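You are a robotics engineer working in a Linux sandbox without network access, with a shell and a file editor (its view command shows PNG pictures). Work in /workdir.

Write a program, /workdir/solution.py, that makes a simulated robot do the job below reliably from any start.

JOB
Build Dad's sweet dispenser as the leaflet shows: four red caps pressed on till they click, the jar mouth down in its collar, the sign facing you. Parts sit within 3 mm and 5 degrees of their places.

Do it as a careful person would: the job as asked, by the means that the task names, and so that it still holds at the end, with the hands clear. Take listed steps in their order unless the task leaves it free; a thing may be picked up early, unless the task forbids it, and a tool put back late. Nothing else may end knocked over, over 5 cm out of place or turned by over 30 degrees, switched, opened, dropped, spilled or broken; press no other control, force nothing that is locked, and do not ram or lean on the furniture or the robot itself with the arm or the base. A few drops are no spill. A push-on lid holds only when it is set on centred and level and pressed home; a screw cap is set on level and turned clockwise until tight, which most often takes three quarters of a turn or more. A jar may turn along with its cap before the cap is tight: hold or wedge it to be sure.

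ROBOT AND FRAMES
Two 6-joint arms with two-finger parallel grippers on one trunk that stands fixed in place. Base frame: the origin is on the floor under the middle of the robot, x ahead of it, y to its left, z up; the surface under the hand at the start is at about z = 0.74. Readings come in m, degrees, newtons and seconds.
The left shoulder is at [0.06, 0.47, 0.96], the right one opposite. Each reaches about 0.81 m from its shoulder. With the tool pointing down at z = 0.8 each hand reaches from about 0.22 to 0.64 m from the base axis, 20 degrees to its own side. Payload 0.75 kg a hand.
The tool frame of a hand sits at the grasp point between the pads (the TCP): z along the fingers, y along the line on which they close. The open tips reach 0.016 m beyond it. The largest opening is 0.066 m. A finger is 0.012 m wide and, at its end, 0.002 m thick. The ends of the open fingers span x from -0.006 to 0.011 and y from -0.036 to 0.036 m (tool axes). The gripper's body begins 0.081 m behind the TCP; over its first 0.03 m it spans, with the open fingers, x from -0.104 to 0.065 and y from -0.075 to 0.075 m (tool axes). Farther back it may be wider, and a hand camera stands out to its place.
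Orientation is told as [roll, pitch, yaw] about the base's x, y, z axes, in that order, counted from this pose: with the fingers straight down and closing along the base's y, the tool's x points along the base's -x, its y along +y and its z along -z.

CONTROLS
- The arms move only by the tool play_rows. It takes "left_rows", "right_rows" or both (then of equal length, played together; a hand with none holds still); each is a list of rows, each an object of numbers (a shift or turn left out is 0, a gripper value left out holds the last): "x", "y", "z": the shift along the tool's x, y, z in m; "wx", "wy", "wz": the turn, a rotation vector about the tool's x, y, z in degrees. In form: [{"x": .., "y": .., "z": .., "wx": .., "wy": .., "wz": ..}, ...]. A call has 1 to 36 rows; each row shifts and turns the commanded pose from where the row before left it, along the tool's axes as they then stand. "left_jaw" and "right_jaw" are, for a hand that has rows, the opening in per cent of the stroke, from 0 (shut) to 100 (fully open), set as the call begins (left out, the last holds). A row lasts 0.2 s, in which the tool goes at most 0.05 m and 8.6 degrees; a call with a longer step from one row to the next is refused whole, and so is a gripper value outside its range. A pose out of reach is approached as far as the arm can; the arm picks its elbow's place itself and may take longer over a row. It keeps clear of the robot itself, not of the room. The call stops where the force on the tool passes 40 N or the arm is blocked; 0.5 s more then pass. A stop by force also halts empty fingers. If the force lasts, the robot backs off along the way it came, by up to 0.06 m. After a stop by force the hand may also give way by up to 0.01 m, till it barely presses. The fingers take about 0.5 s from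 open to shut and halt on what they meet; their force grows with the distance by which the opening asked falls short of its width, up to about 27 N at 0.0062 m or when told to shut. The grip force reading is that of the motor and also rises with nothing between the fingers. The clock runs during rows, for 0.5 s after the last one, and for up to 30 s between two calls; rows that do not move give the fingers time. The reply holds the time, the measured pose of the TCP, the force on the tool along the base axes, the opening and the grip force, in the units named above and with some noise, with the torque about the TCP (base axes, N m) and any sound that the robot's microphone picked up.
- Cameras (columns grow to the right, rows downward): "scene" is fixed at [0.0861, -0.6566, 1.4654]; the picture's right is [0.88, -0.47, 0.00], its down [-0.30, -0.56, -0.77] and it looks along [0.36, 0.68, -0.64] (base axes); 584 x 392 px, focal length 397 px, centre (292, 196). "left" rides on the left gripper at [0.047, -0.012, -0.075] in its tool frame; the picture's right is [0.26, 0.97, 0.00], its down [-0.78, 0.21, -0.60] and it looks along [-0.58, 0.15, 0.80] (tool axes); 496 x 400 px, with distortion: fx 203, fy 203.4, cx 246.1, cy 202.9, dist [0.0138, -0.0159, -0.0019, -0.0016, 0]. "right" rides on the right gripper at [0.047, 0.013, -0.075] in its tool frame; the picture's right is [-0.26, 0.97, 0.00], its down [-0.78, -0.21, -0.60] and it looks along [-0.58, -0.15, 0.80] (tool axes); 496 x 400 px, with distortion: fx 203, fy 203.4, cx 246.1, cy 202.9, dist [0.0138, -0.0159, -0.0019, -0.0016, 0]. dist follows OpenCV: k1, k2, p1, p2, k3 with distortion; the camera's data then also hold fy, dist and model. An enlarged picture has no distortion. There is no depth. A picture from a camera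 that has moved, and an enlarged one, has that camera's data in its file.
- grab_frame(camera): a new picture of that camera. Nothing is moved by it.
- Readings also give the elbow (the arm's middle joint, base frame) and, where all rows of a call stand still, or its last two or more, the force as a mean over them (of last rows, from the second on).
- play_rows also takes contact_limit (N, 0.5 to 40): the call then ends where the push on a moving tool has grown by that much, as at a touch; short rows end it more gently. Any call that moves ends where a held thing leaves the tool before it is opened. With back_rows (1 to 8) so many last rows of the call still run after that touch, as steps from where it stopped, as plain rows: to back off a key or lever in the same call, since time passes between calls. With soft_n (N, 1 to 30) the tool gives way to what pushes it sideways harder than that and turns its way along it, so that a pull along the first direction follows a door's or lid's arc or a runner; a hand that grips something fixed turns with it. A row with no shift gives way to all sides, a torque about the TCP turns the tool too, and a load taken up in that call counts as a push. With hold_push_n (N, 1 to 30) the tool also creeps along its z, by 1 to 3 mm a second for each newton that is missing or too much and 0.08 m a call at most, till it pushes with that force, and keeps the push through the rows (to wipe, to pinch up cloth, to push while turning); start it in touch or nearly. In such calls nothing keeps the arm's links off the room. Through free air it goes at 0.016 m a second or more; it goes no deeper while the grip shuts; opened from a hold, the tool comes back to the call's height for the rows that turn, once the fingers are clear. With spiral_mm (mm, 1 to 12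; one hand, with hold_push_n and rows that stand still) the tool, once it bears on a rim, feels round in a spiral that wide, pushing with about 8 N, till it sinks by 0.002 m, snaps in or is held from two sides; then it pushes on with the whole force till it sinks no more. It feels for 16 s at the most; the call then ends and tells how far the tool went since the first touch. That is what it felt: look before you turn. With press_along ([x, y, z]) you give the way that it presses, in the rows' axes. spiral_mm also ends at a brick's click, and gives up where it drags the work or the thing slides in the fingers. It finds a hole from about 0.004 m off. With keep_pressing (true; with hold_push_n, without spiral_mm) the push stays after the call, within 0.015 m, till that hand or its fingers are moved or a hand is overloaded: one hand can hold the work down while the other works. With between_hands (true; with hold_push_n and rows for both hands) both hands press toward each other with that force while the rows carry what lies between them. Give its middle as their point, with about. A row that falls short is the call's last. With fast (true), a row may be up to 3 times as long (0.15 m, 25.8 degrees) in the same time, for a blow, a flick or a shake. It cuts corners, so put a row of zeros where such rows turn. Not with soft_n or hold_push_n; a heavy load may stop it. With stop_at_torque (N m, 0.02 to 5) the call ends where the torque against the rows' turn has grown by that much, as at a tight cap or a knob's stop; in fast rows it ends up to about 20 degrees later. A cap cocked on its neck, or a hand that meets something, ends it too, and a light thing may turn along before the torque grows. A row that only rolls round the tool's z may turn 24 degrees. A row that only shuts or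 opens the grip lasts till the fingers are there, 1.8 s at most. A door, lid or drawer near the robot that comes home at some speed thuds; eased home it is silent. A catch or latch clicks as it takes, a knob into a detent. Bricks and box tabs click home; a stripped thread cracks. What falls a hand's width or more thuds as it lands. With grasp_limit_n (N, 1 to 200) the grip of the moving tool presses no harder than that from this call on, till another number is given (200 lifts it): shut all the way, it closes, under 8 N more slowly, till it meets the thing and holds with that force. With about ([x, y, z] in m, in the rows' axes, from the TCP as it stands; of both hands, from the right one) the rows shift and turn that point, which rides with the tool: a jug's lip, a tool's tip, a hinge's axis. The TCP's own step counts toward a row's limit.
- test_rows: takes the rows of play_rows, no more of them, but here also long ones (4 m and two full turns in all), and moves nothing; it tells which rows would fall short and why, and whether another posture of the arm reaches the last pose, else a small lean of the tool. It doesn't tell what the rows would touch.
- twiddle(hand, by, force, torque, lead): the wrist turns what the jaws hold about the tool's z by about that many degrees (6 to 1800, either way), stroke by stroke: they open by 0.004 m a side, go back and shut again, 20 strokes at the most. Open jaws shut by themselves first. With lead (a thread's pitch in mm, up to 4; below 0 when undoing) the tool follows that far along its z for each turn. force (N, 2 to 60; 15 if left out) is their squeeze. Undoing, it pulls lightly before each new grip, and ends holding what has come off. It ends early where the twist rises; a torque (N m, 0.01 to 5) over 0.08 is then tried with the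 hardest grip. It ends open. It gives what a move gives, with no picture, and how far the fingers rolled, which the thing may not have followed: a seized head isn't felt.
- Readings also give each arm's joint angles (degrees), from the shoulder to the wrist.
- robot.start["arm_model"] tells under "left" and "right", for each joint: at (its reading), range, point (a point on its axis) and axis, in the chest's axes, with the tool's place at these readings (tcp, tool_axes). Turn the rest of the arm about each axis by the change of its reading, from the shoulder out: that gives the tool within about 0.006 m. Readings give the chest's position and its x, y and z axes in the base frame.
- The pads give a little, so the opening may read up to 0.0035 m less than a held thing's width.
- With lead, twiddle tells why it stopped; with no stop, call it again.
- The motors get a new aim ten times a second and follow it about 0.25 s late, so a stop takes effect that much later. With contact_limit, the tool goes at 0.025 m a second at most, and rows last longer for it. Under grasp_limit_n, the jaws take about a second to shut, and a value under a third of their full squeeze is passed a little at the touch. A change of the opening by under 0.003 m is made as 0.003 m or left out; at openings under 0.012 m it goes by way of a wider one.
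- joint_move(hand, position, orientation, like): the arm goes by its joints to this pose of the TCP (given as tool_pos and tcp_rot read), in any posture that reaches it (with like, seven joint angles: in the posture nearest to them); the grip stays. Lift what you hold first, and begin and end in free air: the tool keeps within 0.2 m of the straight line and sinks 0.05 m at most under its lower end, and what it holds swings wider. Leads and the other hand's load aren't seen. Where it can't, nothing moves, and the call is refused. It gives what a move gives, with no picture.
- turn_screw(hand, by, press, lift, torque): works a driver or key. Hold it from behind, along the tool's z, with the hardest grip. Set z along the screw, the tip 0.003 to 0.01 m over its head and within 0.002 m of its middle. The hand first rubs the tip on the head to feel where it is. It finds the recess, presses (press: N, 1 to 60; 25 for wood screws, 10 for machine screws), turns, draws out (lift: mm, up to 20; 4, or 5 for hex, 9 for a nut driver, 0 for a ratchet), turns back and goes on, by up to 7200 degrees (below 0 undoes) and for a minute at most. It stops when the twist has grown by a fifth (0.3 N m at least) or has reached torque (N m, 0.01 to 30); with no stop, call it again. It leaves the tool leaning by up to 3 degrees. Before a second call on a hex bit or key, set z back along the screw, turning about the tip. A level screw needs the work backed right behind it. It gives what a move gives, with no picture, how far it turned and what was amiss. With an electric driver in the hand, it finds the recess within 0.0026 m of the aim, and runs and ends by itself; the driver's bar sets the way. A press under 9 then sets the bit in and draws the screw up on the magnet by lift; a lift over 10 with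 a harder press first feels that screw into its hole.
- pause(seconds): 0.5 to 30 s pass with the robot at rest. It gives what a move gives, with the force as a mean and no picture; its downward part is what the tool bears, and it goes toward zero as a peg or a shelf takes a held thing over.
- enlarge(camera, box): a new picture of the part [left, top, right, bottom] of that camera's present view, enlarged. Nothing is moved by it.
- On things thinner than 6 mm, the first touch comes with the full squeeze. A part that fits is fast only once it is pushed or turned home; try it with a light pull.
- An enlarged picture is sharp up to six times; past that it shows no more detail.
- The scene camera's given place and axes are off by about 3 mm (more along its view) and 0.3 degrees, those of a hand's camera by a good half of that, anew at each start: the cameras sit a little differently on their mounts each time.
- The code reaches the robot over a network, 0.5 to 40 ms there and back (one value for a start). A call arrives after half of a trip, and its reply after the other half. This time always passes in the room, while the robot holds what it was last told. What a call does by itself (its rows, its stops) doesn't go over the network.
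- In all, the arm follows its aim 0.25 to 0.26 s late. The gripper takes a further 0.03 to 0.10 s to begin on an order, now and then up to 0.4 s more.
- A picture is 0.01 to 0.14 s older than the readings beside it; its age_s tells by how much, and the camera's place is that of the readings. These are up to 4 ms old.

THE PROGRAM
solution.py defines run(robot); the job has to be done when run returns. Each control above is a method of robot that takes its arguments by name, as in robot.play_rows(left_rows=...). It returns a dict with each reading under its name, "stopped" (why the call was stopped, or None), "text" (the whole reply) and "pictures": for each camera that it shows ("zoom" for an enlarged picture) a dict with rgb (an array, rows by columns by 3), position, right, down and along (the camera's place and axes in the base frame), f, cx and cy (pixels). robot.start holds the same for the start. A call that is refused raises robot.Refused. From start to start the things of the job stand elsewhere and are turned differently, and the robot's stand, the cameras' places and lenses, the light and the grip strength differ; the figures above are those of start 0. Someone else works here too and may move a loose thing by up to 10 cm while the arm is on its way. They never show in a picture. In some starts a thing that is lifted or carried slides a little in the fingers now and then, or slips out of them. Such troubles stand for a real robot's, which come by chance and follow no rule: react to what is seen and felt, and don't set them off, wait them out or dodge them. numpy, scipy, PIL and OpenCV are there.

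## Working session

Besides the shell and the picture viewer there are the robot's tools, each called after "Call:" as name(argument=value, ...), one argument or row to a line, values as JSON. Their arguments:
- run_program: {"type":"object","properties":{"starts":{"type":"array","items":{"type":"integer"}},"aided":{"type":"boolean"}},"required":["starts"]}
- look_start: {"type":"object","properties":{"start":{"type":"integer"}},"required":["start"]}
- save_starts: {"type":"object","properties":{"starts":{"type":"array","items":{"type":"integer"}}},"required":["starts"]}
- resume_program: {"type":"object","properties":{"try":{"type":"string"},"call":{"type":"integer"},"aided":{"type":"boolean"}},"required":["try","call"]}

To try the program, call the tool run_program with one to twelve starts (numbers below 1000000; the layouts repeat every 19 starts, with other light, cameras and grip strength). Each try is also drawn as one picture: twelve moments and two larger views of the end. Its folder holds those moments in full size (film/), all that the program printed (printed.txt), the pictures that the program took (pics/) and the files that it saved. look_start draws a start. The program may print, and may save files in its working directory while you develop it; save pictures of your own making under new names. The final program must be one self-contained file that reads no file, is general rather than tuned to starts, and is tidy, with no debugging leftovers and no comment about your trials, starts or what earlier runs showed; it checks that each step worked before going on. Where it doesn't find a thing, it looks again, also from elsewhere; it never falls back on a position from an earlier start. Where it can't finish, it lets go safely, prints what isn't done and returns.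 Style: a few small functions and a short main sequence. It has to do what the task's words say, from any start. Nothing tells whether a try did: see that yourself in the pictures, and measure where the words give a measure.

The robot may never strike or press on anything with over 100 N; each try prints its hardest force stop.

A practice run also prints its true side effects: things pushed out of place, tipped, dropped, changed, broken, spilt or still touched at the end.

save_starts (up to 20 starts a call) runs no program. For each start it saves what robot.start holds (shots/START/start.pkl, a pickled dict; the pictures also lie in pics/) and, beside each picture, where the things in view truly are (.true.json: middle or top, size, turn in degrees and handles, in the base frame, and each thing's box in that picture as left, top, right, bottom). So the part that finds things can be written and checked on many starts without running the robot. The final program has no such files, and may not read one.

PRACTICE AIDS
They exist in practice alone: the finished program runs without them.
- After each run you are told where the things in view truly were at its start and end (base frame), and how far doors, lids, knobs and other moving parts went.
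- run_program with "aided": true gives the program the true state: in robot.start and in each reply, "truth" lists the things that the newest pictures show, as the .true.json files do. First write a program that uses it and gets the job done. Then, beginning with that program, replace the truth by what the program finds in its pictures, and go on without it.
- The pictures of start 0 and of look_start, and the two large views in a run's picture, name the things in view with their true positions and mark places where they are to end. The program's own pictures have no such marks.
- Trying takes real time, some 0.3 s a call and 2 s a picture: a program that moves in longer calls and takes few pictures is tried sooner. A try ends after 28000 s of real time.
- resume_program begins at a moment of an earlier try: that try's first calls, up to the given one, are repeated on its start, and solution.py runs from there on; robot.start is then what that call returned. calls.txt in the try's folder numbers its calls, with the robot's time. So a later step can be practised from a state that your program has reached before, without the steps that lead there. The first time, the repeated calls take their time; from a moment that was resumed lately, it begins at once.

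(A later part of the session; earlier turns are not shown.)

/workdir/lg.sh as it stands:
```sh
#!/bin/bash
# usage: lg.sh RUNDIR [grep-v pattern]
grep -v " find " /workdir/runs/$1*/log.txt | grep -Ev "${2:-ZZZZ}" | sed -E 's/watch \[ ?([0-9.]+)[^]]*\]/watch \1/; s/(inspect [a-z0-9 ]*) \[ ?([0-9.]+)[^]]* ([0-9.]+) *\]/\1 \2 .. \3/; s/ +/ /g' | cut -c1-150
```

```bash
cd /workdir; cat src/p5_plan.py
```

```text
# ------------------------------------------------------------------------------------ getting about

ROOMY = 18.0


class Bench:
    """The robot's arms and everything that stands before them."""

    def __init__(self, robot):
        self.arms = [Arm(robot, "left"), Arm(robot, "right")]
        self.arms[0].other, self.arms[1].other = self.arms[::-1]
        self.base, self.parts = Thing("base", BASE), leaflet_parts()
        self.trays = [Thing("woodwork tray", WOODWORK_TRAY), Thing("fittings tray", FITTINGS_TRAY)]

    def tray_of(self, part):
        return self.trays[part.kind not in WOODWORK]

    def known(self):
        return [t for t in [self.base] + self.trays + self.parts if t.local is not None]

    def riding(self, root):
        """The base or a tray, and the parts that sit in it."""
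        return [t for t in self.known() if root in t.chain()]

    def loose(self):
        """The parts that are not yet in the dispenser."""
        return [part for part in self.parts if part.parent is not self.base]

    def standing(self, but=()):
        """Shapes and poses of the things that no hand holds."""
        return [(t.shape, t.pose) for t in self.known() if t not in but and all(t is not a.load for a in self.arms)]

    def floor(self, points):
        """The height of the surface under each point."""
        heights = np.full(len(points), TABLE)
        for thing, half, top in [(t, (146, 141), TRAY_FLOOR) for t in self.trays] + [(self.base, (100, 85), BASE_THICK)]:
            if thing.local is not None:
                heights[(np.abs(apply(inv(thing.pose), points)[:, :2]) < half).all(1)] = TABLE + top
        return heights

    def upright(self, part):
        """The pose in which a part would stand right under where it is."""
        height = self.floor(part.pose[None, :3, 3])[0] - part.shape.corners[:, 2].min()
        return flat(*part.pose[:2, 3], height, yaw_of(part.pose))

    def seats(self, part):
        """A part's place in the dispenser, in each turn that will do."""
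        kind = part.kind
        return [Seat(part.seat @ pose(turn=Z * twin), self.base, kind.depth, HOSTS.get(kind, BASE)) for twin in kind.twins]

    def slots(self, part):
        """The places in a tray's rack that fit a part."""
        tray, yaws = self.tray_of(part), (0, 180) if part.kind is BOARD else (0,)
        return [Seat(flat(*slot, yaw), tray, RACK_DEPTH, tray.kind) for slot in RACK_SLOTS.get(part.kind, []) for yaw in yaws]

    def settle(self, thing):
        """Count a part as being in a slot or in its seat if it stands there; a cap is only home once it has clicked."""
        seats = self.seats(thing) if thing in self.parts and thing.kind is not CAP else []
        for seat, reach in [(slot, 7) for slot in self.slots(thing)] + [(seat, 3) for seat in seats]:
            off = six(inv(seat.pose) @ thing.pose)
            if norm(off[:3]) < reach and norm(off[3:]) < 8:
                thing.put(seat.pose, seat.parent)

    def level_base(self):
        """Forget the slight tilt and height by which close looks make up for the errors of one posture."""
        self.base.put(flat(*self.base.pose[:2, 3], TABLE + BASE_THICK, yaw_of(self.base.pose)))


def clearance(moving, standing, enough=30.0):
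    """The least distance between two lists of (shape, pose), and of the first from the table."""
    least = min([enough] + [apply(A, a.corners)[:, 2].min() - TABLE for a, A in moving])
    for (a, A), (b, B) in itertools.product(moving, standing):
        if least > 0 and norm(apply(A, a.middle) - apply(B, b.middle)) - a.radius - b.radius < least:
            T = inv(A) @ B
            for one, points in ((a, apply(T, b.points)), (b, apply(inv(T), a.points))):
                points = points[norm(points - one.middle) < one.radius + least]
                least = min(least, one.distance(points).min()) if len(points) else least
    return least


def swept(arm, joints):
    """The arm's body and its load at these joint angles."""
    load = [(arm.load.shape, arm.tool_at(joints) @ arm.carried)] if arm.load else []
    return arm.body(joints, arm.gap) + load


def path_is_clear(arm, path, standing, margin):
    for a, b in zip(path, path[1:]):
        count = int(np.abs(b - a) @ [10, 10, 8, 4, 4, 2] / 30) + 1
        if any(clearance(swept(arm, a + (b - a) * k / count), standing, margin) < margin for k in range(1, count + 1)):
            return False
    return True


def obstacles(bench, arm):
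    return bench.standing() + swept(arm.other, arm.other.joints)


def way_out(bench, arm, T):
    """The pose, on a straight line from a tight place, at which the arm and its load have room."""
    standing = obstacles(bench, arm)
    sides = [pose(turn=Z * yaw)[:3, :3] @ unit(Z + 0.5 * X) for yaw in range(0, 360, 45)]
    best = (clearance(swept(arm, arm.solve(T)), standing, ROOMY), T)
    ways, least = [Z, -T[:3, 2]] + sides, 0.8 * best[0] - 0.3
    if best[0] < 0.5:
        ways, least = ways[:1 if arm.load else 2], -np.inf
    ways = [(0.0, way) for way in ways]
    for distance in range(8, 150, 8):
        if best[0] >= ROOMY:
            break
        poses = [(total, way, pose(distance * way) @ T) for total, way in ways]
        tried = [(clearance(swept(arm, arm.solve(P)), standing, ROOMY), total, way, P) for total, way, P in poses if arm.room(P) > 1]
        tried = sorted((t for t in tried if t[0] > least), key=lambda t: -t[0] - t[1])[:3]
        ways = [(total + room, way) for room, total, way, _ in tried]
        best = max([best] + [(room, P) for room, _, _, P in tried], key=lambda b: b[0])
    return best[1]


def travel(bench, arm, T):
    """Go to a roomy tool pose by the lowest way that keeps clear of everything."""
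    ends, standing = [way_out(bench, arm, arm.pose), T], obstacles(bench, arm)
    start, end = [arm.solve(E) for E in ends]
    margin = max(min(clearance(swept(arm, q), standing, ROOMY) for q in (start, end)) - 2, 2)
    for needed in (margin, margin / 2):
        for height in (0, 30, 60, 100, 150, 200, 260):
            level = min(E[2, 3] for E in ends) + height
            vias = [arm.solve(raised(E, level - E[2, 3])) for E in ends if level > E[2, 3]]
            path = [start] + [np.clip(via, JOINT_LOW, JOINT_HIGH) for via in vias] + [end]
            if path_is_clear(arm, path, standing, needed):
                return arm.follow(path, 25 if arm.load else 40)
    raise Stuck("no clear way for the %s arm" % arm.name)


def go_to(bench, arm, T):
    """Go to a tool pose, the last stretch in a straight line if it is a tight place."""
    outside = way_out(bench, arm, T)
    travel(bench, arm, outside)
    if outside is not T:
        arm.slide(T)


def park(bench, arm):
    T = flat(270, 430 * arm.side, 1120) @ DOWN
    if norm(arm.pose[:3, 3] - T[:3, 3]) > 30:
        travel(bench, arm, T)


def lookout(arm, point, distance, lean, sideways, roll):
    """The tool pose whose camera sees a point past the fingers, leaning towards the shoulder and sideways."""
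    away = point - arm.shoulder[:3, 3]
    T = flat(*point, np.degrees(np.arctan2(away[1], away[0]))) @ pose(turn=(sideways, -lean, 0)) @ DOWN
    return T @ pose((0, 0, -distance), Z * roll) @ pose(turn=Y * 16) @ pose(-arm.eye[:3, 3])


def go_and_see(bench, arm, point, distance, lean=15, sideways=0, roll=0):
    """Go to the lookout with the least added lean that the arm reaches; False if there is none."""
    for more in range(0, 45, 5):
        T = lookout(arm, np.asarray(point, float), distance, lean + more, sideways, roll)
        if arm.room(T) > 6 and clearance(arm.body(arm.solve(T), arm.gap), bench.standing()) > 25:
            travel(bench, arm, T)
            return True
    return False


# ------------------------------------------------------------------------------------ calibration

CALIBRATION_VIEWS = [(20, 0, 0), (10, 20, 70), (40, -10, 80), (15, -25, 10), (35, -20, -70), (5, 5, -85), (35, 25, -10)]


def solve_errors(bench, sightings):
    """Find both arms' errors and the base's place from camera poses seen from the base; gives the misfits."""
    def misfit(values):
        base, rows = flat(*values[:2], TABLE + BASE_THICK, values[2]), []
        for arm, told_joints, seen in sightings:
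            errors = values[3:].reshape(2, -1)[bench.arms.index(arm)]
            rows.append(six(inv(arm.camera_for(told_joints, errors)) @ base @ seen) / np.repeat([0.6, 0.13], 3))
        return np.r_[np.ravel(rows), values[3:] / np.tile(Arm.ERROR_SPREAD, 2)]

    guess = np.r_[bench.base.pose[:2, 3], yaw_of(bench.base.pose), bench.arms[0].errors, bench.arms[1].errors]
    values = least_squares(misfit, guess, loss="soft_l1", f_scale=2.0, max_nfev=25).x
    bench.base.put(flat(*values[:2], TABLE + BASE_THICK, values[2]))
    for arm, errors in zip(bench.arms, values[3:].reshape(2, -1)):
        arm.set_errors(errors)
    return np.abs(misfit(values)[:6 * len(sightings)]).reshape(-1, 6).max(1)


def spot_base(bench, arm):
    """Find the base from high up, before the arm's errors are known."""
    base, top = bench.base, TABLE + BASE_THICK
    for x, y, roll in ((490, -20, 0), (490, -20, 60), (490, -120, -50), (490, 80, 20)):
        if go_and_see(bench, arm, (x, y, top), 400, 20, 0, roll):
            view = arm.picture(box(240, 240, 0) + (x, y, top), 1.0)
            turns = [flat(x, y, top, yaw) for yaw in range(0, 360, 6)]
            if best_fit(view, base, rank_poses(view, base, turns, grid(210, 6), 4, 8), (20, 20, 15, 4, 4, 5)) > 0.7:
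                return solve_errors(bench, [(arm, view.told_joints, inv(base.pose) @ view.pose)])
            base.local = None
    raise Stuck("the base is not to be seen")


def sight_base(bench, arm, reach):
    """A list with the camera's pose as seen from the base, or an empty one."""
    base, expected = bench.base, bench.base.pose
    view = arm.picture(base.corners, 1.1 + reach / 100)
    turns = [expected @ pose(turn=Z * yaw) for yaw in span(reach / 6, 2.5)]
    score = best_fit(view, base, rank_poses(view, base, turns, grid(reach, 2.5), 3, 3), (20, 20, 20, 5, 5, 5))
    score = min(score, fit([view], [base], {base: (20, 20, 20, 5, 5, 5)}))
    seen = inv(base.pose) @ view.pose
    base.put(expected)
    return [(arm, view.told_joints, seen)] if score > 0.75 else []


def calibrate(bench):
    """Look at the base from several sides with each hand, and work out the errors of the arms' readings."""
    bench.base.local = None
    for arm in bench.arms:
        park(bench, arm)
        arm.set_errors(np.zeros(18))
    spot_base(bench, bench.arms[0])
    sightings = []
    for arm in bench.arms:
        count = 0
        for k, (lean, sideways, roll) in enumerate(CALIBRATION_VIEWS * 2):
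            if count < 7 and go_and_see(bench, arm, bench.base.middle, 270 + 4 * k, lean, sideways, roll):
                sightings += sight_base(bench, arm, 50 if count < 2 else 20)
                misfits = solve_errors(bench, sightings) if sightings else []
                if count > 3 and max(misfits) > 4:
                    del sightings[np.argmax(misfits)]
                count = sum(s[0] is arm for s in sightings)
        if count < 5:
            raise Stuck("the %s arm could not be calibrated" % arm.name)
        park(bench, arm)
    note("calibrated", solve_errors(bench, sightings))
    if np.sort(solve_errors(bench, sightings))[-2] > 4:
        raise Stuck("the pictures of the base do not agree")


# ------------------------------------------------------------------------------------ finding things

STANDING = (6, 6, 0.4, 0.4, 0.4, 6)
NEARLY = (1.5, 1.5, 1, 0.3, 0.3, 1)
AT_REST = (2, 2, 1.5, 0.3, 0.3, 0.5)
WIDE = (18, 13, 10, 7, 5, 3, 2, 1.5, 1.2)
SURE, LIKELY = 0.62, 0.66


def spread_for(view, point, step):
    """How many pixels half a step at this point makes."""
    return max(2.0, 0.6 * step * view.f / apply(inv(view.pose), point)[2])


def is_taken(bench, thing):
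    """Whether a part stands where another one is known to be."""
    return thing in bench.parts and any(t is not thing and t in bench.parts and norm(t.middle - thing.middle) < 11 for t in bench.known())


def shows_most(bench, view, thing):
    whole = thing.shape.outline(apply(inv(thing.pose), view.pose[:3, 3]))
    return len(Edges(view, thing, [t for t in bench.known() if thing not in t.chain()]).ids) > 0.55 * len(whole)


def likeness(bench, views, thing):
    """How well the views bear out a thing where it stands; one view alone does not do."""
    T, scores = thing.pose, []
    for view in views:
        if shows_most(bench, view, thing):
            score = fit([view], [thing], {thing: NEARLY}, bench.known(), (2.5, 2, 1.5, 1.2))
            scores.append(score * min(1.0, 0.5 + view.tinted(thing)))
            thing.put(T)
    return sum(scores) / max(len(scores), 1.6)


def standing_poses(bench, view, thing, centre, reach):
    """The likeliest poses of a thing that stands anywhere within reach of a point."""
    step = np.clip(thing.shape.radius / 8, 2.5, 5)
    shifts = grid(reach, step)
    if thing in bench.parts:
        shifts[:, 2] = bench.floor(shifts + centre) - TABLE
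        shifts = shifts[shifts[:, 0] + centre[0] < bench.tray_of(thing).pose[0, 3] + 165]
        for other in (t for t in bench.parts if t.local is not None and t is not thing):
            shifts = shifts[norm(shifts[:, :2] + centre[:2] - other.middle[:2]) > 14]
    yaws = np.arange(0, 360 / len(thing.kind.twins), 15 if thing.kind.twins is ANY_TURN else 6)
    yaws = span(24, 3) - 90 if thing in bench.trays else yaws
    turns = [flat(*centre[:2], TABLE - thing.shape.corners[:, 2].min(), yaw) for yaw in yaws]
    return rank_poses(view, thing, turns, shifts, spread_for(view, centre, step), 3)


def guesses(bench, views, thing, centre, reach):
    """Lists of (view, pose) to try, each with the likeness it needs: in the rack, where last seen, and anywhere."""
    if thing in bench.parts and bench.tray_of(thing).local is None:
        return
    if thing.kind in RACK_SLOTS:
        yield itertools.product(views, [slot.pose for slot in bench.slots(thing)]), LIKELY - 0.14 * thing.kind.clear
    if thing.local is not None:
        yield itertools.product(views, [thing.pose]), LIKELY
    if thing.kind not in SHEETS:
        yield [(view, T) for view in views for T in standing_poses(bench, view, thing, centre, reach)], LIKELY


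def find(bench, views, thing, centre, reach):
    """Find a thing in the views of a place; False, with its pose as it was, unless they bear one out."""
    before = thing.local, thing.parent
    for tries, needed in guesses(bench, views, thing, centre, reach):
        fitted, scored = [], [(0.0, None)]
        for view, T in tries:
            thing.put(T)
            if not is_taken(bench, thing) and shows_most(bench, view, thing):
                fitted.append((fit([view], [thing], {thing: STANDING}, bench.known()), thing.pose))
        for _, T in sorted(fitted, key=lambda f: -f[0])[:4]:
            thing.put(T)
            scored.append((likeness(bench, views, thing), T))
        score, T = max(scored, key=lambda s: s[0])
        note("  find", thing.name, "%.2f" % score, T is not None and six(T), np.array([s[0] for s in scored]) * 10)
        if score > needed:
            thing.put(T)
            bench.settle(thing)
            return True
        thing.local, thing.parent = before
    return False


def views_of(bench, arm, centre, reach):
    """Pictures of a place on the table from three sides."""
    views = []
    for sideways, roll in ((15, 35), (-15, -35), (0, 85), (0, 0), (0, -85)):
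        if len(views) < 3 and go_and_see(bench, arm, centre, 150 + 1.3 * reach, 12, sideways * arm.side, roll * arm.side):
            views.append(arm.picture(rod(reach, 0, 40, centre), 1.0))
    return views


def find_at(bench, centre, reach, things):
    """Look for things round a point; gives those that are not there."""
    arm = min(bench.arms, key=lambda arm: (arm.load is not None, -arm.side * centre[1]))
    park(bench, arm.other)
    views = views_of(bench, arm, np.r_[centre[:2], TABLE], reach)
    return [thing for thing in things if not find(bench, views, thing, np.r_[centre[:2], TABLE], reach)]


def search(bench, thing):
    """Look for a thing where it was last seen, and then all over the bench."""
    middle = np.mean([tray.pose[:3, 3] for tray in bench.trays], axis=0)
    near = (bench.tray_of(thing) if thing.local is None else thing).middle
    places = [middle + (x, y, 0) for y in (0, 200, -200, 400, -400) for x in (-80, 80)]
    for place in [near] + sorted(places, key=lambda place: norm(place - near)):
        if not find_at(bench, place, 225 if thing is bench.base else 140, [thing]):
            return
    raise Stuck("the %s is not to be found" % thing.name, thing)


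def survey(bench):
    """Find the trays, the loose parts on them and the base."""
    middle = np.r_[np.mean([t.pose[:2, 3] for t in bench.known() if t not in bench.parts], axis=0), TABLE]
    taken = bench.riding(bench.base) + [arm.load for arm in bench.arms]
    for tray, kinds, side in zip(bench.trays, (WOODWORK, FITTINGS), (1, -1)):
        parts = [part for kind in kinds for part in bench.parts if part.kind is kind and part not in taken]
        for shift in ((-15, 0, 0), (-60, -50 * side, 0), (-15, 60 * side, 0)):
            find_at(bench, (middle + (-50, 290 * side, 0) if tray.local is None else tray.middle) + shift, 225, [tray] + parts)
            parts = [part for part in parts if part.local is None]
            if tray.local is not None and not parts:
                break
        if tray.local is None:
            raise Stuck("the %s is not to be found" % tray.name)
    find_at(bench, np.mean([tray.middle for tray in bench.trays], axis=0), 225, [bench.base])


def look_again(bench, arm, thing, reach=14):
    """Refine a standing thing's pose from where the arm is; False if it is not there."""
    T, view = thing.pose, arm.picture(np.vstack([thing.corners + d for d in box(reach, reach, 0)]))
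    if thing.kind.clear and thing.parent in bench.trays:
        return align(bench, view, thing.parent, thing.parent, AT_REST)
    turns = [T] if thing.kind.twins is ANY_TURN else [pose(T[:3, 3], Z * yaw) @ pose(-T[:3, 3]) @ T for yaw in span(reach, 3.5)]
    poses = [T] + rank_poses(view, thing, turns, grid(reach, 1.5), spread_for(view, thing.middle, 1.5), 2)
    score = best_fit(view, thing, poses, STANDING, bench.known())
    note("  look", thing.name, score * 10, six(inv(T) @ thing.pose))
    if score < SURE:
        thing.put(T, thing.parent)
    return score >= SURE


def align(bench, view, root, node, spreads):
    """Move a node until a view shows the base or a tray, with what sits in it, in place; False if it is not seen."""
    results = [(SURE, node.local)]
    for blurs in (WIDE[3:], WIDE):
        if max(score for score, _ in results) < 0.85:
            node.local = results[0][1]
            things = [t for t in bench.riding(root) if not t.kind.clear]
            results.append((fit([view], things, {node: spreads}, bench.known(), blurs), node.local))
    score, node.local = max(results, key=lambda result: result[0])
    note("  align", np.array([r[0] for r in results[1:]]) * 10, six(inv(results[0][1]) @ node.local))
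    return score > SURE
```

```bash
cd /workdir; cat src/p6_grip.py; cat src/p4_see.py
```

```text
# ------------------------------------------------------------------------------------ planning grips

HOVER = 20.0


class Grip:
    """A way to hold a part: the tool's pose in the part's frame, and the part's width between the pads."""

    def __init__(self, tool, width, rank):
        self.tool, self.width, self.rank = tool, width, rank


def all_grips(thing):
    """The grips on a thing that leave room for the hand; those that were tried before rank lower."""
    grips = []
    for rank, (point, axis, width) in enumerate(thing.kind.grips):
        for closing, lean in itertools.product((np.array(axis), -np.array(axis)), range(-50, 51, 10)):
            T = pose(point)
            T[:3, :3] = np.c_[np.cross(closing, -Z), closing, -Z]
            tool = T @ pose(turn=Y * lean) @ pose(-PAD)
            aloft, body = raised(tool, 1000), [(thing.shape, pose(Z * 1000))]
            room = min(clearance([(PALM, aloft)], body, 15) / 15, clearance(fingers(aloft, width + 9), body, 4) / 4)
            tried = sum(norm(six(inv(tool) @ other)) < 16 for other in thing.grips_tried)
            if room > 0.3:
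                grips.append(Grip(tool, width, (len(thing.kind.grips) < 9) * 0.2 * rank + 4 * (1 - room) ** 2 + 2 * tried))
    return grips


def backed(T, distance):
    return T @ pose((0, 0, -distance))


def stand_off(thing, T, tool):
    """How far to draw back along the tool until the tips are well above a thing that stands at T."""
    return (apply(T, thing.shape.corners)[:, 2].max() + 22 - apply(tool, TIP)[2]) / max(-tool[2, 2], 0.6)


def strain(arm, tools, easy=62):
    """What these tool poses cost in lean and in stretch of the arm; infinite out of reach."""
    joints = [arm.solve(T) - arm.errors[:6] for T in tools]
    room, elbow = min(arm.room(T) for T in tools), min(q[2] for q in joints)
    if room < 3 or max(np.abs(q - joints[0]).max() for q in joints) > 60:
        return np.inf
    return (angle(tools[0][:3, 2], -Z) / 30) ** 2 + (max(0, easy - elbow) / 14) ** 2 + (max(0, 12 - room) / 8) ** 2


class Station:
    """Equally good poses at which a part is taken or left, and what that costs an arm with some grip."""

    def __init__(self, bench, thing, poses, lift, slack, easy=62):
        self.thing, self.poses, self.lift, self.slack, self.easy = thing, poses, lift, slack, easy
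        self.standing, self.strains, self.crowdings = bench.standing([thing]), {}, {}

    def gap(self, grip):
        return min(FULL_GAP, grip.width + self.slack)

    def tools(self, grip, T):
        tool = T @ grip.tool
        return [tool, raised(tool, self.lift), backed(tool, stand_off(self.thing, T, tool))]

    def options(self, arm, grip):
        """(strain, key, pose) for each pose, the easiest first."""
        options = []
        for T in self.poses:
            tool = T @ grip.tool
            key = (arm, (tool.round(2) + 0.0).tobytes())
            if key not in self.strains:
                self.strains[key] = strain(arm, self.tools(grip, T), self.easy) if tool[2, 2] < -0.55 else np.inf
            options.append((self.strains[key], key, T))
        return sorted(options, key=lambda option: option[0])

    def crowding(self, arm, grip, T):
        tool, lifted, away = self.tools(grip, T)
        cost = 0.0
        for at in (tool, between(tool, away, 0.4), away, lifted):
            body = arm.body(arm.solve(at), FULL_GAP if at is away else self.gap(grip))
            for shapes, wanted in ((body[:2], min(5, self.slack / 2 - 0.5)), (body[2:], 15)):
                share = clearance(shapes, self.standing, wanted) / wanted
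                if share < 0.3:
                    return np.inf
                cost = max(cost, 4 * (1 - share) ** 2)
        return cost

    def cost(self, arm, grip, limit):
        """The least cost under the limit, and the pose that has it."""
        best = (limit, None)
        for cost, key, T in self.options(arm, grip):
            if cost < best[0]:
                if key not in self.crowdings:
                    self.crowdings[key] = self.crowding(arm, grip, T)
                if cost + self.crowdings[key] < best[0]:
                    best = (cost + self.crowdings[key], T)
        return best


class Move:
    """One pick and put: which arm, which grip, and the part's pose at the end, which may be that of a seat."""

    def __init__(self, cost, arm=None, grip=None, target=None):
        self.cost, self.arm, self.grip, self.target, self.seat = cost, arm, grip, target, None


def best_move(arms, source, station, grips, limit=np.inf):
    """The cheapest move from one station (none for a part in hand) to another that costs less than the limit."""
    options, best = [], Move(limit)
    for arm, grip in itertools.product(arms, grips):
        least = grip.rank + (source.options(arm, grip)[0][0] if source else 0)
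        if least < limit:
            options.append((least + station.options(arm, grip)[0][0], arm, grip))
    for least, arm, grip in sorted(options, key=lambda option: option[0]):
        if least >= best.cost:
            break
        put, target = station.cost(arm, grip, best.cost - grip.rank)
        if target is not None:
            take, start = source.cost(arm, grip, best.cost - grip.rank - put) if source else (0, target)
            if start is not None:
                best = Move(take + put + grip.rank, arm, grip, target)
    return best


def free_spots(bench, part):
    """Poses at which a part can be put down with room round it: well spread, and those between the arms first."""
    shape, standing, places, spots = part.shape, bench.standing([part]), [], []
    foot = shape.corners[shape.corners[:, 2] < shape.corners[:, 2].min() + 12] * [1, 1, 0]
    wide, front = np.vstack([foot + 5 * np.sign(foot), foot / 2]), max(t.corners[:, 0].min() for t in bench.trays)
    for offset, yaw in itertools.product(grid(378, 18), (0, 90, 180, 270)[:4 // len(part.kind.twins) or 1]):
        if -90 < offset[1] < 180:
            T = flat(*apply(bench.base.pose, offset)[:2], 0, yaw_of(bench.base.pose) + yaw)
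            floors, under = bench.floor(apply(T, wide)), apply(flat(*offset, yaw), wide) - Z
            firm = BASE.shape.holds(under).all() if floors[0] == TABLE + BASE_THICK else apply(T, wide)[:, 0].min() > front
            if firm and np.ptp(floors) == 0:
                places.append(raised(T, floors[0] - shape.corners[:, 2].min()))
    for T in sorted(places, key=lambda T: max(norm(T[:2, 3] - arm.shoulder[:2, 3]) for arm in bench.arms)):
        apart = all(norm(six(inv(spot) @ T)) > 17 + len(spots) for spot in spots)
        if apart and len(spots) < 48 and clearance([(shape, raised(T, 7))], standing, 6.5) > 6:
            spots.append(T)
    return spots


def plan_move(bench, part, regrip=False):
    """The next move of a part: to its seat, or else to a spot or a slot from which another grip takes it there."""
    holders, grips, seats = [arm for arm in bench.arms if arm.load is part], all_grips(part), bench.seats(part)
    arms, firsts = holders or bench.arms, [Grip(inv(arm.carried), arm.grip.width, 0) for arm in holders] or grips
    source = None if holders else Station(bench, part, [part.pose], 35, 16)
    places = Station(bench, part, [seat.handover for seat in seats], seats[0].depth - seats[0].glide + HOVER, 8, 85)
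    best = best_move(arms, source, places, firsts)
    best.cost += 100 * (regrip and bool(holders))
    if best.cost > 12:
        tips = [apply(T, shape.corners)[:, 2].min() for arm in holders for shape, T in fingers(inv(arm.carried), arm.gap)]
        drop = max([0] + [part.shape.corners[:, 2].min() + 3.5 - tip for tip in tips])
        seats += bench.slots(part)
        slots = [slot.pose for slot in bench.slots(part) if all(norm(t.pose[:3, 3] - slot.pose[:3, 3]) > 9 for t in bench.riding(slot.parent))]
        for spot in slots + ([] if part.kind in SHEETS else free_spots(bench, part)):
            station = Station(bench, part, [spot], HOVER + RACK_DEPTH, 16)
            above = Station(bench, part, [raised(spot, drop)], HOVER, 16) if drop else station
            first = best_move(arms, source, above, firsts, best.cost - 4)
            second = best_move(bench.arms, station, places, grips, best.cost - 4 - first.cost) if first.arm else first
            if second.arm:
                best, best.cost = first, first.cost + second.cost + 4
    if best.arm is None:
        raise Stuck("no grip takes the %s to its place" % part.name)
    best.seat = next((seat for seat in seats if np.allclose(seat.handover, best.target)), None)
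    return best


def base_goal(bench):
    """The base's pose at the front of the mat, square to the trays, and the middle of the gap between them."""
    left, right = [apply(tray.pose, (150 * side, -145, 0)) for tray, side in zip(bench.trays, (1, -1))]
    middle, play = (left + right) / 2, max(0, (left[1] - right[1]) / 2 - 113)
    yaw = np.mean([yaw_of(tray.pose) for tray in bench.trays])
    y = np.clip(15, middle[1] - play, middle[1] + play)
    return flat(max(365, middle[0] + 30), y, TABLE + BASE_THICK, yaw), middle[1]

# ------------------------------------------------------------------------------------ pictures

HEADINGS, TRUST = 12, 20


class View(Node):
    """A picture without distortion from a hand's camera; its pose is the camera's."""

    def __init__(self, data, arm):
        super().__init__(arm.pose @ arm.eye)
        self.rgb, self.f, self.centre = data["rgb"], data["f"], np.array([data["cx"], data["cy"]]) - 0.5
        self.size, self.told_joints = np.array(self.rgb.shape[1::-1]), arm.told_joints
        self.fingers = [(shape, inv(self.pose) @ T) for shape, T in fingers(arm.pose, arm.gap)]
        self.other_arm = [(shape, inv(self.pose) @ T) for shape, T in arm.other.body(arm.other.joints, arm.other.gap)]
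        self.logs = np.log(cv2.GaussianBlur(self.rgb.astype(np.float32), (0, 0), 1.5) + 6)
        self.tone = cv2.GaussianBlur(np.sqrt(self.rgb.astype(np.float32)) * 16, (0, 0), 0.8)

    def project(self, points):
        """Pixels of points that are given in the camera's frame."""
        return self.f * points[..., :2] / np.maximum(points[..., 2:], 1.0) + self.centre

    def inside(self, pixels, margin=3):
        return ((pixels > margin) & (pixels < self.size - 1 - margin)).all(-1)

    def normals(self, points, along):
        """Unit normals of edges in the picture, and their pixels for each mm of length."""
        tangent = self.project(points + 0.1 * along) - self.project(points - 0.1 * along)
        size = norm(tangent) + 1e-9
        return tangent[:, ::-1] * [1, -1] / size[:, None], size / 0.2

    def shows(self, points, blockers):
        """Which points of the camera's frame are hidden neither by a finger nor by one of these things."""
        seen = self.inside(self.project(points)) & (points[:, 2] > 10)
        covers = [(shape, T, 1.0) for shape, T in self.fingers] + [(shape, T, 2.5) for shape, T in self.other_arm]
        covers += [(t.shape, inv(self.pose) @ t.pose, -0.3 if t.seat is not None else -2.5) for t in blockers]
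        for shape, T, grow in covers:
            middle = apply(T, shape.middle)
            near = seen & (norm(np.cross(points, middle)) < (shape.radius + 2) * norm(points))
            if near.any():
                seen[near] = ~shape.hides(inv(T)[:3, 3], apply(inv(T), points[near]), grow)
        return seen

    def edges_near(self, pixels, normals, reach):
        """Offsets and strengths of the colour steps across each pixel."""
        s = np.arange(-reach - 2, reach + 2.1, 1.0)
        profile = 0
        for t in (-2, -1, 0, 1, 2):
            at = ((pixels + t * normals[:, ::-1] * [1, -1])[:, None] + s[:, None] * normals[:, None]).astype(np.float32)
            profile = profile + cv2.remap(self.tone, at[..., 0], at[..., 1], cv2.INTER_LINEAR, None, cv2.BORDER_REPLICATE)
        step = norm(profile[:, 2:] - profile[:, :-2]) / 10
        left, mid, right = step[:, :-2], step[:, 1:-1], step[:, 2:]
        offsets = s[2:-2] + np.clip(0.5 * (right - left) / np.maximum(2 * mid - left - right, 1e-6), -1, 1)
        return offsets, np.where((mid > left) & (mid >= right) & (mid > 1.5), mid, 0)

    def edge_maps(self, spread):
        """For each heading, how strong an edge of that heading lies within spread pixels."""
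        gx, gy = cv2.Sobel(self.tone, -1, 1, 0) / 8, cv2.Sobel(self.tone, -1, 0, 1) / 8
        xx, yy, xy = [cv2.GaussianBlur(g.sum(2), (0, 0), 1.0) for g in (gx * gx, gy * gy, gx * gy)]
        power, heading = np.sqrt(np.hypot(xx - yy, 2 * xy)), np.arctan2(2 * xy, xx - yy) / 2
        power = np.maximum(power - 1, 0)
        disc = cv2.getStructuringElement(cv2.MORPH_ELLIPSE, (2 * int(spread) + 1,) * 2)
        maps = [cv2.dilate(power / (power + 3) * np.cos(heading - k * np.pi / HEADINGS) ** 16, disc) for k in range(HEADINGS)]
        return np.array([cv2.GaussianBlur(m, (0, 0), 0.3 + spread / 2) for m in maps])

    def tinted(self, thing):
        """How well the picture has a thing's colour where it stands."""
        pixels = self.project(apply(inv(self.pose) @ thing.pose, thing.kind.patches))
        u, v = pixels[self.inside(pixels)].round().astype(int).T
        return thing.kind.colour(self.logs[v, u]).sum() / max(len(u), 1)

    def finger_mask(self):
        mask = np.zeros(self.rgb.shape[:2], np.uint8)
        for shape, T in self.fingers:
            points = apply(T, np.vstack([shape.points, shape.corners]))
            pixels = np.clip(self.project(points[points[:, 2] > 5]), -2e4, 2e4)
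            cv2.fillConvexPoly(mask, cv2.convexHull(pixels.astype(np.int32)), 1)
        return mask > 0


class Edges:
    """The points on a thing's edges that a view shows."""

    def __init__(self, view, thing, others):
        self.view, self.thing = view, thing
        C = inv(view.pose) @ thing.pose
        ids = thing.shape.outline(inv(C)[:3, 3])
        blockers = [t for t in others if t is not thing and t.local is not None and not t.kind.clear]
        self.ids = ids[view.shows(apply(C, thing.shape.points[ids]), blockers)]

    def measure(self, blur):
        """Offsets to the nearest edges of the picture, their weights, and their gradients in the room."""
        view, shape = self.view, self.thing.shape
        C = inv(view.pose) @ self.thing.pose
        P = apply(C, shape.points[self.ids])
        normals, scale = view.normals(P, shape.along[self.ids] @ C[:3, :3].T)
        self.pixels = view.project(P)
        offsets, strength = view.edges_near(self.pixels, normals, int(2.2 * blur + 2))
        merit = strength / (strength + 4) * np.exp(-offsets**2 / (2 * blur**2))
        best = (np.arange(len(P)), merit.argmax(1))
        self.share = np.minimum(shape.length[self.ids] * scale, 8) / 8
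        self.support = np.clip(((strength * np.exp(-offsets**2 / 2.5)).max(1) - 1.3) / 2.2, 0, 1)
        gradient = np.c_[normals, -(normals * P[:, :2]).sum(1) / P[:, 2]] * view.f / P[:, 2:]
        return offsets[best], merit[best] * self.share, gradient @ view.pose[:3, :3].T


def agreement(edges):
    """The part of these model edges that the pictures bear out."""
    edges = [e for e in edges if len(e.ids) >= 5]
    for e in edges:
        e.measure(1.2)
    return float(sum((e.support * e.share).sum() for e in edges) / (sum(e.share.sum() for e in edges) + 1))


def fit(views, things, loose, others=(), blurs=(5, 4, 3, 2, 1.5, 1.2, 1.2)):
    """Move the loose nodes (node: six spreads) until the things' edges lie on those of the views.

    One thing in one view counts as TRUST measurements at most, as its errors go together. Gives the agreement.
    """
    nodes, moved = list(loose), np.zeros(6 * len(loose))
    stiffness = np.concatenate([1 / np.square(loose[n]) for n in nodes])
    for stage, blur in enumerate(blurs):
        if stage % 3 == 0:
            edges = [Edges(v, t, list(others) or things) for v in views for t in things]
        H, g = np.diag(stiffness), -stiffness * moved
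        for e in (e for e in edges if len(e.ids) >= 5):
            offsets, weights, gradient = e.measure(blur)
            points, J = apply(e.thing.pose, e.thing.shape.points[e.ids]), np.zeros((len(offsets), len(g)))
            for k, node in enumerate(nodes):
                sign, T = (node in e.thing.chain()) - (node is e.view), node.pose
                if sign:
                    lever = np.radians(np.cross(points - T[:3, 3], gradient))
                    J[:, 6 * k:6 * k + 6] = sign * np.c_[gradient @ T[:3, :3], lever @ T[:3, :3]]
            weights = weights / max(1.0, weights.sum() / TRUST) / max(1.0, blur / 1.5) ** 2
            H, g = H + J.T @ (J * weights[:, None]), g + J.T @ (weights * offsets)
        step = np.linalg.solve(H, g)
        moved += step
        for k, node in enumerate(nodes):
            node.local = node.local @ from_six(step[6 * k:6 * k + 6])
    return agreement(edges)


def rank_poses(view, thing, turns, shifts, spread, count):
    """The poses, each one of the turns moved by one of the shifts, that suit the picture best."""
    maps, hidden, colour = view.edge_maps(spread), view.finger_mask(), thing.kind.colour(view.logs)
    shape, moves, found = thing.shape, (shifts @ view.pose[:3, :3]).astype(np.float32), []

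    def mean_at(values, points, weights, moves):
        pixels = view.project(points.astype(np.float32)[None] + moves[:, None]) + 0.5
        u, v = [np.clip(pixels[..., k], 0, view.size[k] - 1).astype(int) for k in (0, 1)]
        seen = (view.inside(pixels) & ~hidden[v, u]) * weights
        return (values(v, u) * seen).sum(1) / np.maximum(seen.sum(1), 0.6 * weights.sum())

    for T in turns:
        C = inv(view.pose) @ T
        tinted = mean_at(lambda v, u: colour[v, u], apply(C, thing.kind.patches), np.ones(len(thing.kind.patches)), moves)
        kept = np.flatnonzero(tinted > 0.25)
        if len(kept):
            ids = shape.outline(inv(C)[:3, 3] - shifts[kept].mean(0) @ T[:3, :3], 160)
            P = apply(C, shape.points[ids])
            normals, scale = view.normals(P + moves[kept].mean(0), shape.along[ids] @ C[:3, :3].T)
            heading = np.round(np.arctan2(normals[:, 1], normals[:, 0]) * HEADINGS / np.pi).astype(int) % HEADINGS
            score = mean_at(lambda v, u: maps[heading, v, u], P, shape.length[ids] * scale, moves[kept]) * (0.4 + 0.6 * tinted[kept])
            found += [(score[k], pose(shifts[kept[k]]) @ T) for k in np.argsort(-score)[:2]]
    return [T for _, T in sorted(found, key=lambda f: -f[0])[:count]]


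def best_fit(view, thing, poses, spreads, others=()):
    """Fit a thing from each of these poses and leave it at the best; gives its agreement."""
    results = [(0.0, thing.local)]
    for T in poses:
        thing.put(T, thing.parent)
        results.append((fit([view], [thing], {thing: spreads}, others), thing.local))
    best, thing.local = max(results, key=lambda r: r[0])
    return best


def grid(reach, step):
    return np.array([(x, y, 0) for x in span(reach, step) for y in span(reach, step)], float)
```

```bash
cd /workdir; cat src/p3_arm.py
```

```text
# ------------------------------------------------------------------------------------ arms

LINKS = [((0, 0, 0), Z), ((0, 0, 0), Y), ((60, 0, 300), Y), ((0, 0, 0), Z), ((0, 0, 300), Y), ((0, 0, 0), Z)]
UPPER_ARM, FOREARM, HAND = np.hypot(60, 300), 300.0, 199.7
JOINT_LOW, JOINT_HIGH = np.array([-150, -60, 33, -150, 15, -170]), np.array([150, 80, 160, 150, 121, 170])
SLACK = np.array([0.28, 0.7, 0.4, 0, 0, 0.2])
STIFFNESS = np.array([43, 265, 227, 28, 40, 20]) * 1000 * np.pi / 180
DOWN = pose(turn=(0, 180, 0))
FULL_GAP, PAD_GIVE, FINEST = 66.0, 3.7, 5.0
PAD, TIP = np.array([3.0, 0, 11]), np.array([3.0, 0, 16])


class Stuck(Exception):
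    """A step that cannot be done as planned; it may name a thing that has to be looked for."""

    def __init__(self, why, thing=None):
        super().__init__(why)
        self.thing = thing


def frames(joints):
    """Poses of the six joints and of the tool, from the shoulder."""
    T, out = np.eye(4), []
    for (shift, axis), turn in zip(LINKS, joints):
        T = T @ pose(shift, axis * turn)
        out.append(T)
    return out + [T @ pose((0, 0, HAND))]


def joints_for(T):
    """Joint angles for a tool pose given from the shoulder; out of reach the arm comes out straight."""
    wrist = T[:3, 3] - HAND * T[:3, 2]
    d = np.clip(norm(wrist), 50, UPPER_ARM + FOREARM - 1e-6)
    waist, crook = np.degrees(np.arctan2(wrist[1], wrist[0])), np.degrees(np.arctan2(60, 300))
    upper = angle(wrist, Z) - np.degrees(np.arccos((UPPER_ARM**2 + d**2 - FOREARM**2) / (2 * UPPER_ARM * d)))
    bend = np.degrees(np.arccos((d**2 - UPPER_ARM**2 - FOREARM**2) / (2 * UPPER_ARM * FOREARM)))
    R = (pose(turn=Z * waist) @ pose(turn=Y * (upper + bend)))[:3, :3].T @ T[:3, :3]
    hand = np.degrees([np.arctan2(R[1, 2], R[0, 2]), np.arccos(np.clip(R[2, 2], -1, 1)), np.arctan2(R[2, 1], -R[2, 0])])
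    return np.r_[waist, upper - crook, bend + crook, hand]


def finger_corners(side):
    """One finger with its pad at y = 0."""
    rings = [box((-1.5, 8.4), (0, 1.5), (16, 16)), box((-22, 21), (5.5, 22.5), (-40, -40)),
             box(27, (6, 27), (-57, -50)), box(18, (6, 27), (-75, -75))]
    return np.vstack(rings) * [1, side, 1]


FINGERS = {side: Shape([finger_corners(side)], step=6) for side in (-1, 1)}
PALM = Shape([box(28, 75, (-102, -76)), box((28, 66), 30, (-102, -70)), box((-125, -28), 24, (-142, -95)),
              box(36, 45, (-215, -102))], step=14)
LOWER_ARM = Shape([box(36, 40, (0, 325))], step=25)
TRUNK = Solid(box((0, 175), 600, (0, 836)))


def fingers(T, gap):
    """Shapes and poses of the fingers of a tool at T."""
    return [(FINGERS[side], T @ pose((0, side * gap / 2, 0))) for side in BOTH]


def camera_pose(picture):
    T = np.eye(4)
    T[:3, :3] = Rotation.from_matrix(np.c_[picture["right"], picture["down"], picture["along"]]).as_matrix()
    T[:3, 3] = 1000 * np.asarray(picture["position"])
    return T


def rows_through(T, poses):
    """Rows from a pose through further ones, as finely as the robot takes them, and the pose at which they end."""
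    rows = []
    for end in poses:
        step = six(inv(T) @ end)
        step = np.r_[step[:3].round(1), step[3:].round(2)]
        rows.append(dict(zip(("x", "y", "z", "wx", "wy", "wz"), (step / np.repeat([1000, 1], 3)).round(4).tolist())))
        T = T @ from_six(step)
    return rows, T


def in_steps(start, end, pace):
    """Joint vectors from after start to end, with the tool going at most pace mm from one to the next."""
    count, excess = 0, 2
    while excess > 1:
        count = int(count * excess) + 1
        path = [start + (end - start) * k / count for k in range(count + 1)]
        poses = [frames(q)[-1] for q in path]
        steps = np.array([six(inv(A) @ B) for A, B in zip(poses, poses[1:])])
        excess = max(norm(steps[:, :3]).max() / pace, norm(steps[:, 3:]).max() / min(8.2, pace / 2.5))
    return path[1:]


class Arm(Node):
    """One arm. Its pose is where the tool truly is: the readings, put right by the errors found so far.

    The errors are offsets of the joints, of the camera's mount and of the shoulder, six values each.
    A joint trails its command by its droop, and by its slack to the side from which it came.
    """

    ERROR_SPREAD = np.array([1.5, 1.5, 1.5, 5, 5, 5, 2, 2, 2, 0.2, 0.2, 0.2, 6, 6, 6, 0.3, 0.3, 0.3])

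    def __init__(self, robot, name):
        super().__init__()
        self.robot, self.name, self.side = robot, name, 1 if name == "left" else -1
        self.shoulder = pose((60, 470 * self.side, 960))
        self.errors, self.other, self.spare = np.zeros(18), None, np.eye(4)
        self.watching, self.creeping, self.sounds = False, False, []
        self.load, self.grip, self.hold = None, None, Node(pose(PAD), self)
        self.read(robot.start)
        self.command, self.goal = self.told_joints, self.told_joints
        self.droop, self.slack, self.heading = np.zeros(6), SLACK, np.zeros(6)
        self.lens = robot.start["pictures"][name]
        self.mount = inv(self.told) @ camera_pose(self.lens)

    def read(self, reply):
        T = pose(1000 * np.array(reply[self.name + "_tool_pos"]))
        T[:3, :3] = Rotation.from_euler("xyz", reply[self.name + "_tcp_rot"], degrees=True).as_matrix()
        self.reply, self.gap = reply, 1000 * reply[self.name + "_finger_gap"]
        self.set_told(T @ DOWN)

    def set_errors(self, errors):
        self.errors = errors
        self.set_told(self.told)

    def set_told(self, told):
        self.told, self.told_joints = told, joints_for(inv(self.shoulder) @ told)
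        self.joints = self.told_joints + self.errors[:6]
        self.root = self.shoulder @ from_six(self.errors[12:])
        self.local = self.tool_at(self.joints)

    @property
    def eye(self):
        """The camera's pose in the tool's frame."""
        return from_six(self.errors[6:12]) @ self.mount

    def camera_for(self, told_joints, errors):
        tool = self.shoulder @ from_six(errors[12:]) @ frames(told_joints + errors[:6])[-1]
        return tool @ from_six(errors[6:12]) @ self.mount

    def tool_at(self, joints):
        return self.root @ frames(joints)[-1]

    def solve(self, T):
        return joints_for(inv(self.root) @ T)

    def room(self, T):
        """How far the joints are from their limits, the elbow's being the stretched arm, and the palm from the trunk."""
        joints = self.solve(T) - self.errors[:6]
        palm = apply(self.shoulder @ frames(joints)[-1], PALM.points)
        return min((joints - JOINT_LOW).min(), (JOINT_HIGH - joints).min(), TRUNK.distance(palm).min())

    def body(self, joints, gap):
        """Shapes and poses of the fingers, the palm and the forearm."""
        links = frames(joints)
        T = self.root @ links[-1]
        return fingers(T, gap) + [(PALM, T), (LOWER_ARM, self.root @ links[3])]

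    @property
    def clicked(self):
        """Whether the part last picked has clicked home, and has not popped off again."""
        return bool(self.sounds) and self.sounds[-1] != "pop"

    @property
    def holds(self):
        """Whether the load is still between the pads."""
        return self.load is not None and self.gap > self.grip.width - PAD_GIVE

    @property
    def carried(self):
        """The load's pose in the tool's frame."""
        return self.hold.local @ self.load.local

    @property
    def bound_for(self):
        """The pose at which the last command would leave the tool if nothing held it back."""
        return self.tool_at(self.goal + self.errors[:6])

    def jacobian(self, point):
        """How a point on the tool shifts, and the tool turns, for each degree of each joint."""
        links = [self.root @ T for T in frames(self.joints)]
        axes = [(T[:3, :3] @ axis, T[:3, 3]) for T, (_, axis) in zip(links, LINKS)]
        return np.array([np.r_[np.radians(np.cross(axis, point - at)), axis] for axis, at in axes]).T

    def call(self, control, **arguments):
        try:
            return control(**arguments)
        except self.robot.Refused as refusal:
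            self.goal = self.told_joints
            raise Stuck("a call for the %s arm was refused: %s" % (self.name, refusal))

    def play(self, commands, **options):
        """Send the arm through these commanded joint angles, one set a row."""
        self.watching, self.creeping, held = False, False, self.holds
        for some in (commands[first:first + 36] for first in range(0, len(commands), 36)):
            rows, end = rows_through(frames(self.command)[-1] @ self.spare, [frames(q)[-1] for q in some])
            self.read(self.call(self.robot.play_rows, **{self.name + "_rows": rows}, **options))
            self.command, self.spare = some[-1], inv(frames(some[-1])[-1]) @ end
            self.sounds += re.findall(r"\b(snap|click|pop)\b", self.reply["text"])
            if self.reply["stopped"]:
                self.command, self.goal, self.heading = self.told_joints, self.told_joints, np.zeros(6)
                raise Stuck("the %s arm was stopped: %s" % (self.name, self.reply["stopped"]))
            if held and not self.holds:
                self.goal = self.told_joints
                raise Stuck("the %s has slipped out of the fingers" % self.load.name)

    def commands_for(self, path, pace):
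        """Commands that take the arm through a list of joint vectors, at most pace mm a row."""
        commands, self.heading = [self.command], np.zeros(6)
        for end in (q - self.errors[:6] for q in path):
            moves = np.abs(end - self.goal) > 0.03
            self.heading = np.where(moves, np.sign(end - self.goal), self.heading)
            lead = np.where(moves, self.droop + self.slack * self.heading, commands[-1] - self.goal)
            commands += in_steps(self.command, self.goal + lead, 40) if len(commands) == 1 else []
            commands += in_steps(commands[-1], end + lead, pace)
            self.goal = end
        return commands[1:]

    def follow(self, path, pace, free=True):
        """Go through a list of joint vectors and come to rest. In free air, learn from where the arm ends."""
        far, commands = np.abs(path[-1] - self.joints).max() > 4, self.commands_for(path, pace)
        self.play(commands + commands[-1:] * (4 if pace > 20 else 2))
        if free:
            self.learn(far)

    def learn(self, far=False):
        """Learn how the joints trail, and count further moves from where the arm has got to. For free air only."""
        lag = self.command - self.told_joints - self.droop
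        surprise = lag - np.where(self.heading != 0, self.slack * self.heading, np.clip(lag, -self.slack, self.slack))
        slack = np.clip(self.slack + (not far) * 0.3 * surprise * self.heading, 0.6 * SLACK, 1.8 * SLACK)
        droop = self.droop + surprise * (1 if far else np.where(SLACK > 0, 0.3, 0.5))
        self.slack, self.droop = slack, np.clip(droop, -3, 3)
        self.command = self.command - (droop - self.droop)
        self.goal = np.where(SLACK > 0, self.told_joints, self.command - self.droop)

    def slide(self, T, pace=15.0, free=True):
        """Go straight to a tool pose."""
        start = self.bound_for
        step = six(inv(start) @ T)
        count = int(max(norm(step[:3]) / 15, norm(step[3:]) / 6)) + 1
        self.follow([self.solve(between(start, T, (k + 1) / count)) for k in range(count)], pace, free)

    def creep(self, point, step, sweeps, level):
        """Shift a point on the tool a little and turn the tool (six values), sweeping it about by one (x, y) a row.

        The wrist and the sinking shoulder do this, as the other joints stick when they turn back; those join in
        only to keep the tool level.
        """
        J, start, move = self.jacobian(point), self.command.copy(), np.zeros(6)
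        if not self.creeping:
            start[:3] -= (0.6 * self.slack * np.where(np.arange(6) == 1, 2 * np.minimum(self.heading, 0), self.heading))[:3]
        ways, joints = (range(6), range(6)) if level else ([0, 1, 2, 5], [1, 3, 4, 5])
        move[joints] = np.linalg.solve(J[np.ix_(ways, joints)], step[ways])
        path = np.linspace(start, start + move, len(sweeps))
        path[:, 3:] += sweeps @ np.linalg.inv(J[[0, 1, 5], 3:])[:, :2].T
        self.play(list(path) + [start + move] * 2)
        self.goal, self.creeping = np.where(SLACK > 0, self.told_joints, self.command - self.droop), True

    def press(self, T, point, force):
        """Aim at a tool pose, and so far beyond it that a point which is held back pushes with this force."""
        self.follow([self.solve(T) + force @ np.degrees(self.jacobian(point)[:3]) / STIFFNESS], 4, False)

    def relax(self):
        """Stop pressing on whatever holds the arm back."""
        self.play(in_steps(self.command, self.told_joints + self.droop, 15) + [self.told_joints + self.droop] * 2)
        self.goal, self.heading = self.told_joints, np.zeros(6)

    def jaw(self, gap):
        self.play([self.command] * 3, **{self.name + "_jaw": float(np.clip(100 * gap / FULL_GAP, 0, 100))})

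    def picture(self, points=None, margin=1.15):
        """An enlarged picture of the hand's camera that holds these points, with at most FINEST pixels a mm."""
        size, centre = np.array(self.lens["rgb"].shape[1::-1], float), np.array([self.lens["cx"], self.lens["cy"]])
        low, high = np.zeros(2), size
        if points is not None:
            P = apply(inv(self.pose @ self.eye), points)
            pixels = np.clip(self.lens["f"] * P[:, :2] / np.maximum(P[:, 2:], 10) + centre, 0, size)
            least = max(1 / 6, self.lens["f"] / (FINEST * max(P[:, 2].min(), 10)))
            half = size / 2 * min(max((margin * np.ptp(pixels, axis=0) / size).max(), least), 1)
            middle = np.clip((pixels.min(0) + pixels.max(0)) / 2, half, size - half)
            low, high = middle - half, middle + half
        data = self.call(self.robot.enlarge, camera=self.name, box=np.r_[low, high].round(1).tolist())["pictures"]["zoom"]
        self.set_told(camera_pose(data) @ inv(self.mount))
        return View(data, self)
```

```bash
cd /workdir; cat cl.sh; ./cl.sh 044_start106 680 760 "align" | cut -c1-190
```

```text
#!/bin/bash
# compact log: cl.sh RUN [from] [to] ; creeps on one line
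./lg.sh $1 "${4:-align|lower| gap}" | awk -v a=${2:-0} -v b=${3:-99999} '{n=substr($1,2)+0; if($1 ~ /^#/) cur=n} cur<a||cur>b{next} /creep/{gsub(/[\[\]]/," "); printf "%s|%.0f,%.0f,%s ",$3,$4,$5,$6; c=1; next} {if(c) print ""; c=0; print}' | sed -E 's/-0\.? /0 /g; s/-0,/0,/g; s/\. / /g'
17.1|0,-1,17.1 14.5|0,-1,14.5 13.7|0,-1,14.2 12.9|-1,0,14.1 12.1|-1,2,13.1 11.3|0,3,13.5 10.5|0,-2,11 9.7|0,-2,10 
#689 in hand [8.7] [ 0 0.3 0.3 -0.8 0.2 -0.8]
#689 watch 2 8.5 [ 0.1 0.3 -0.1 -0.7 0 -0.8] at [ 2 -1.6 9.3 -0.9 1.3 0.4] rise 10.3
9.4|2,-2,9.3 5.0|4,0,4.9 3.0|2,1,4.9 2.0|0,0,2.5 1.2|-1,-1,2.1 0.4|-1,-1,2.1 -0.4|-1,0,1.9 -1.2|1,1,2 -2.0|1,1,1.9 -2.8|2,0,0.6 
#700 in hand [8.9] [-0.3 -0.2 0.5 0.2 -0.6 0.3]
#700 watch 2 8.8 [-0.1 -0.1 0.1 0.1 -0.2 0.3] at [ 1.3 -0.9 -0.3 -0.8 1.9 -0.5] rise 0.8
#706 inspect jar 8 . 4 [-1.1 -1.3 -0.1 -0.1 0.6 -1.1]
== state jar call 706 time 1272.0 1359.0 cpu 87
#706 plan dish left True 4.4 [ 2.4 4.1 24.9 132.4 76.4 -48.2]
#710 look dish 7.9 [-0.6 0.8 0 0.2 0 0 ]
#714 grasp dish [-0.8 1 0.1 0.1 -0.1 0 ]
#715 gap 51.2 54 [ 0.4 -0.2 0.3]
#721 in hand [3.7 3.8 3.5 4.3 3.4 5.7 5.5] [-3.6 0 -1.5 -0.9 2.8 0.9]
#721 watch 2 6.6 [-3.6 0 -1.5 -1.2 2.6 1.2] at [ 2.4 5.4 44.5 -0.1 -1.5 0.2] rise 45.2
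#722 lower 17.0 [-1.5 -2.4 15.5 0.3 -0.2 0.4]
#724 in hand [6.9 6.3 5.9 5.2 6.3 4.7 5 ] [ 0.3 0.1 -0.9 -0.6 0.2 0.5]
#724 watch 2 6.8 [ 0.3 0.2 -0.9 -0.9 0.4 0.7] at [-0.9 -2.1 14.8 0.3 -1.5 0.6] rise 15.5
14.8|-1,-2,14.8 11.3|-1,-1,11.3 8.1|0,-1,8.1 7.0|0,0,7 6.6|0,0,6.7 6.5|0,0,6.6 4.9|0,1,4.9 4.1|0,1,4.8 3.1|1,-1,3.1 2.3|0,-1,3.1 1.5|-3,0,3.2 0.7|-2,0,3.1 -0.1|0,-1,3.2 -0.9|-1,-1,3.1 
#739 in hand [6.8 7.9 6.9 5.6 5.4 5.1 4 ] [ 0.3 0 -1.6 -2.4 -3.6 2 ]
#739 watch 2 8.8 [ 0.5 0.1 -1.6 -2.9 -3.1 2.4] at [ 1.2 -1.5 3.5 -3.8 -3.9 0.1] rise 6.0
#742 lower 17.0 [ 1 0.1 14.8 -0.3 -0.4 -0.1]
#744 in hand [9.] [-0.5 0 0.1 0.2 -0.7 -0.1]
#744 watch 2 9.0 [-0.7 0.2 1 0.1 -0.4 0.1] at [ 1 -0.3 14.3 -0.4 -0.1 -0.3] rise 14.6
#745 lower 25.0 [ 1.8 -1.3 20.8 -0.6 -0.4 -0.1]
#745 STUCK the dish does not go in
#748 STUCK the dish has slipped out of the fingers
#754 TEXT heard: crash, thud
```

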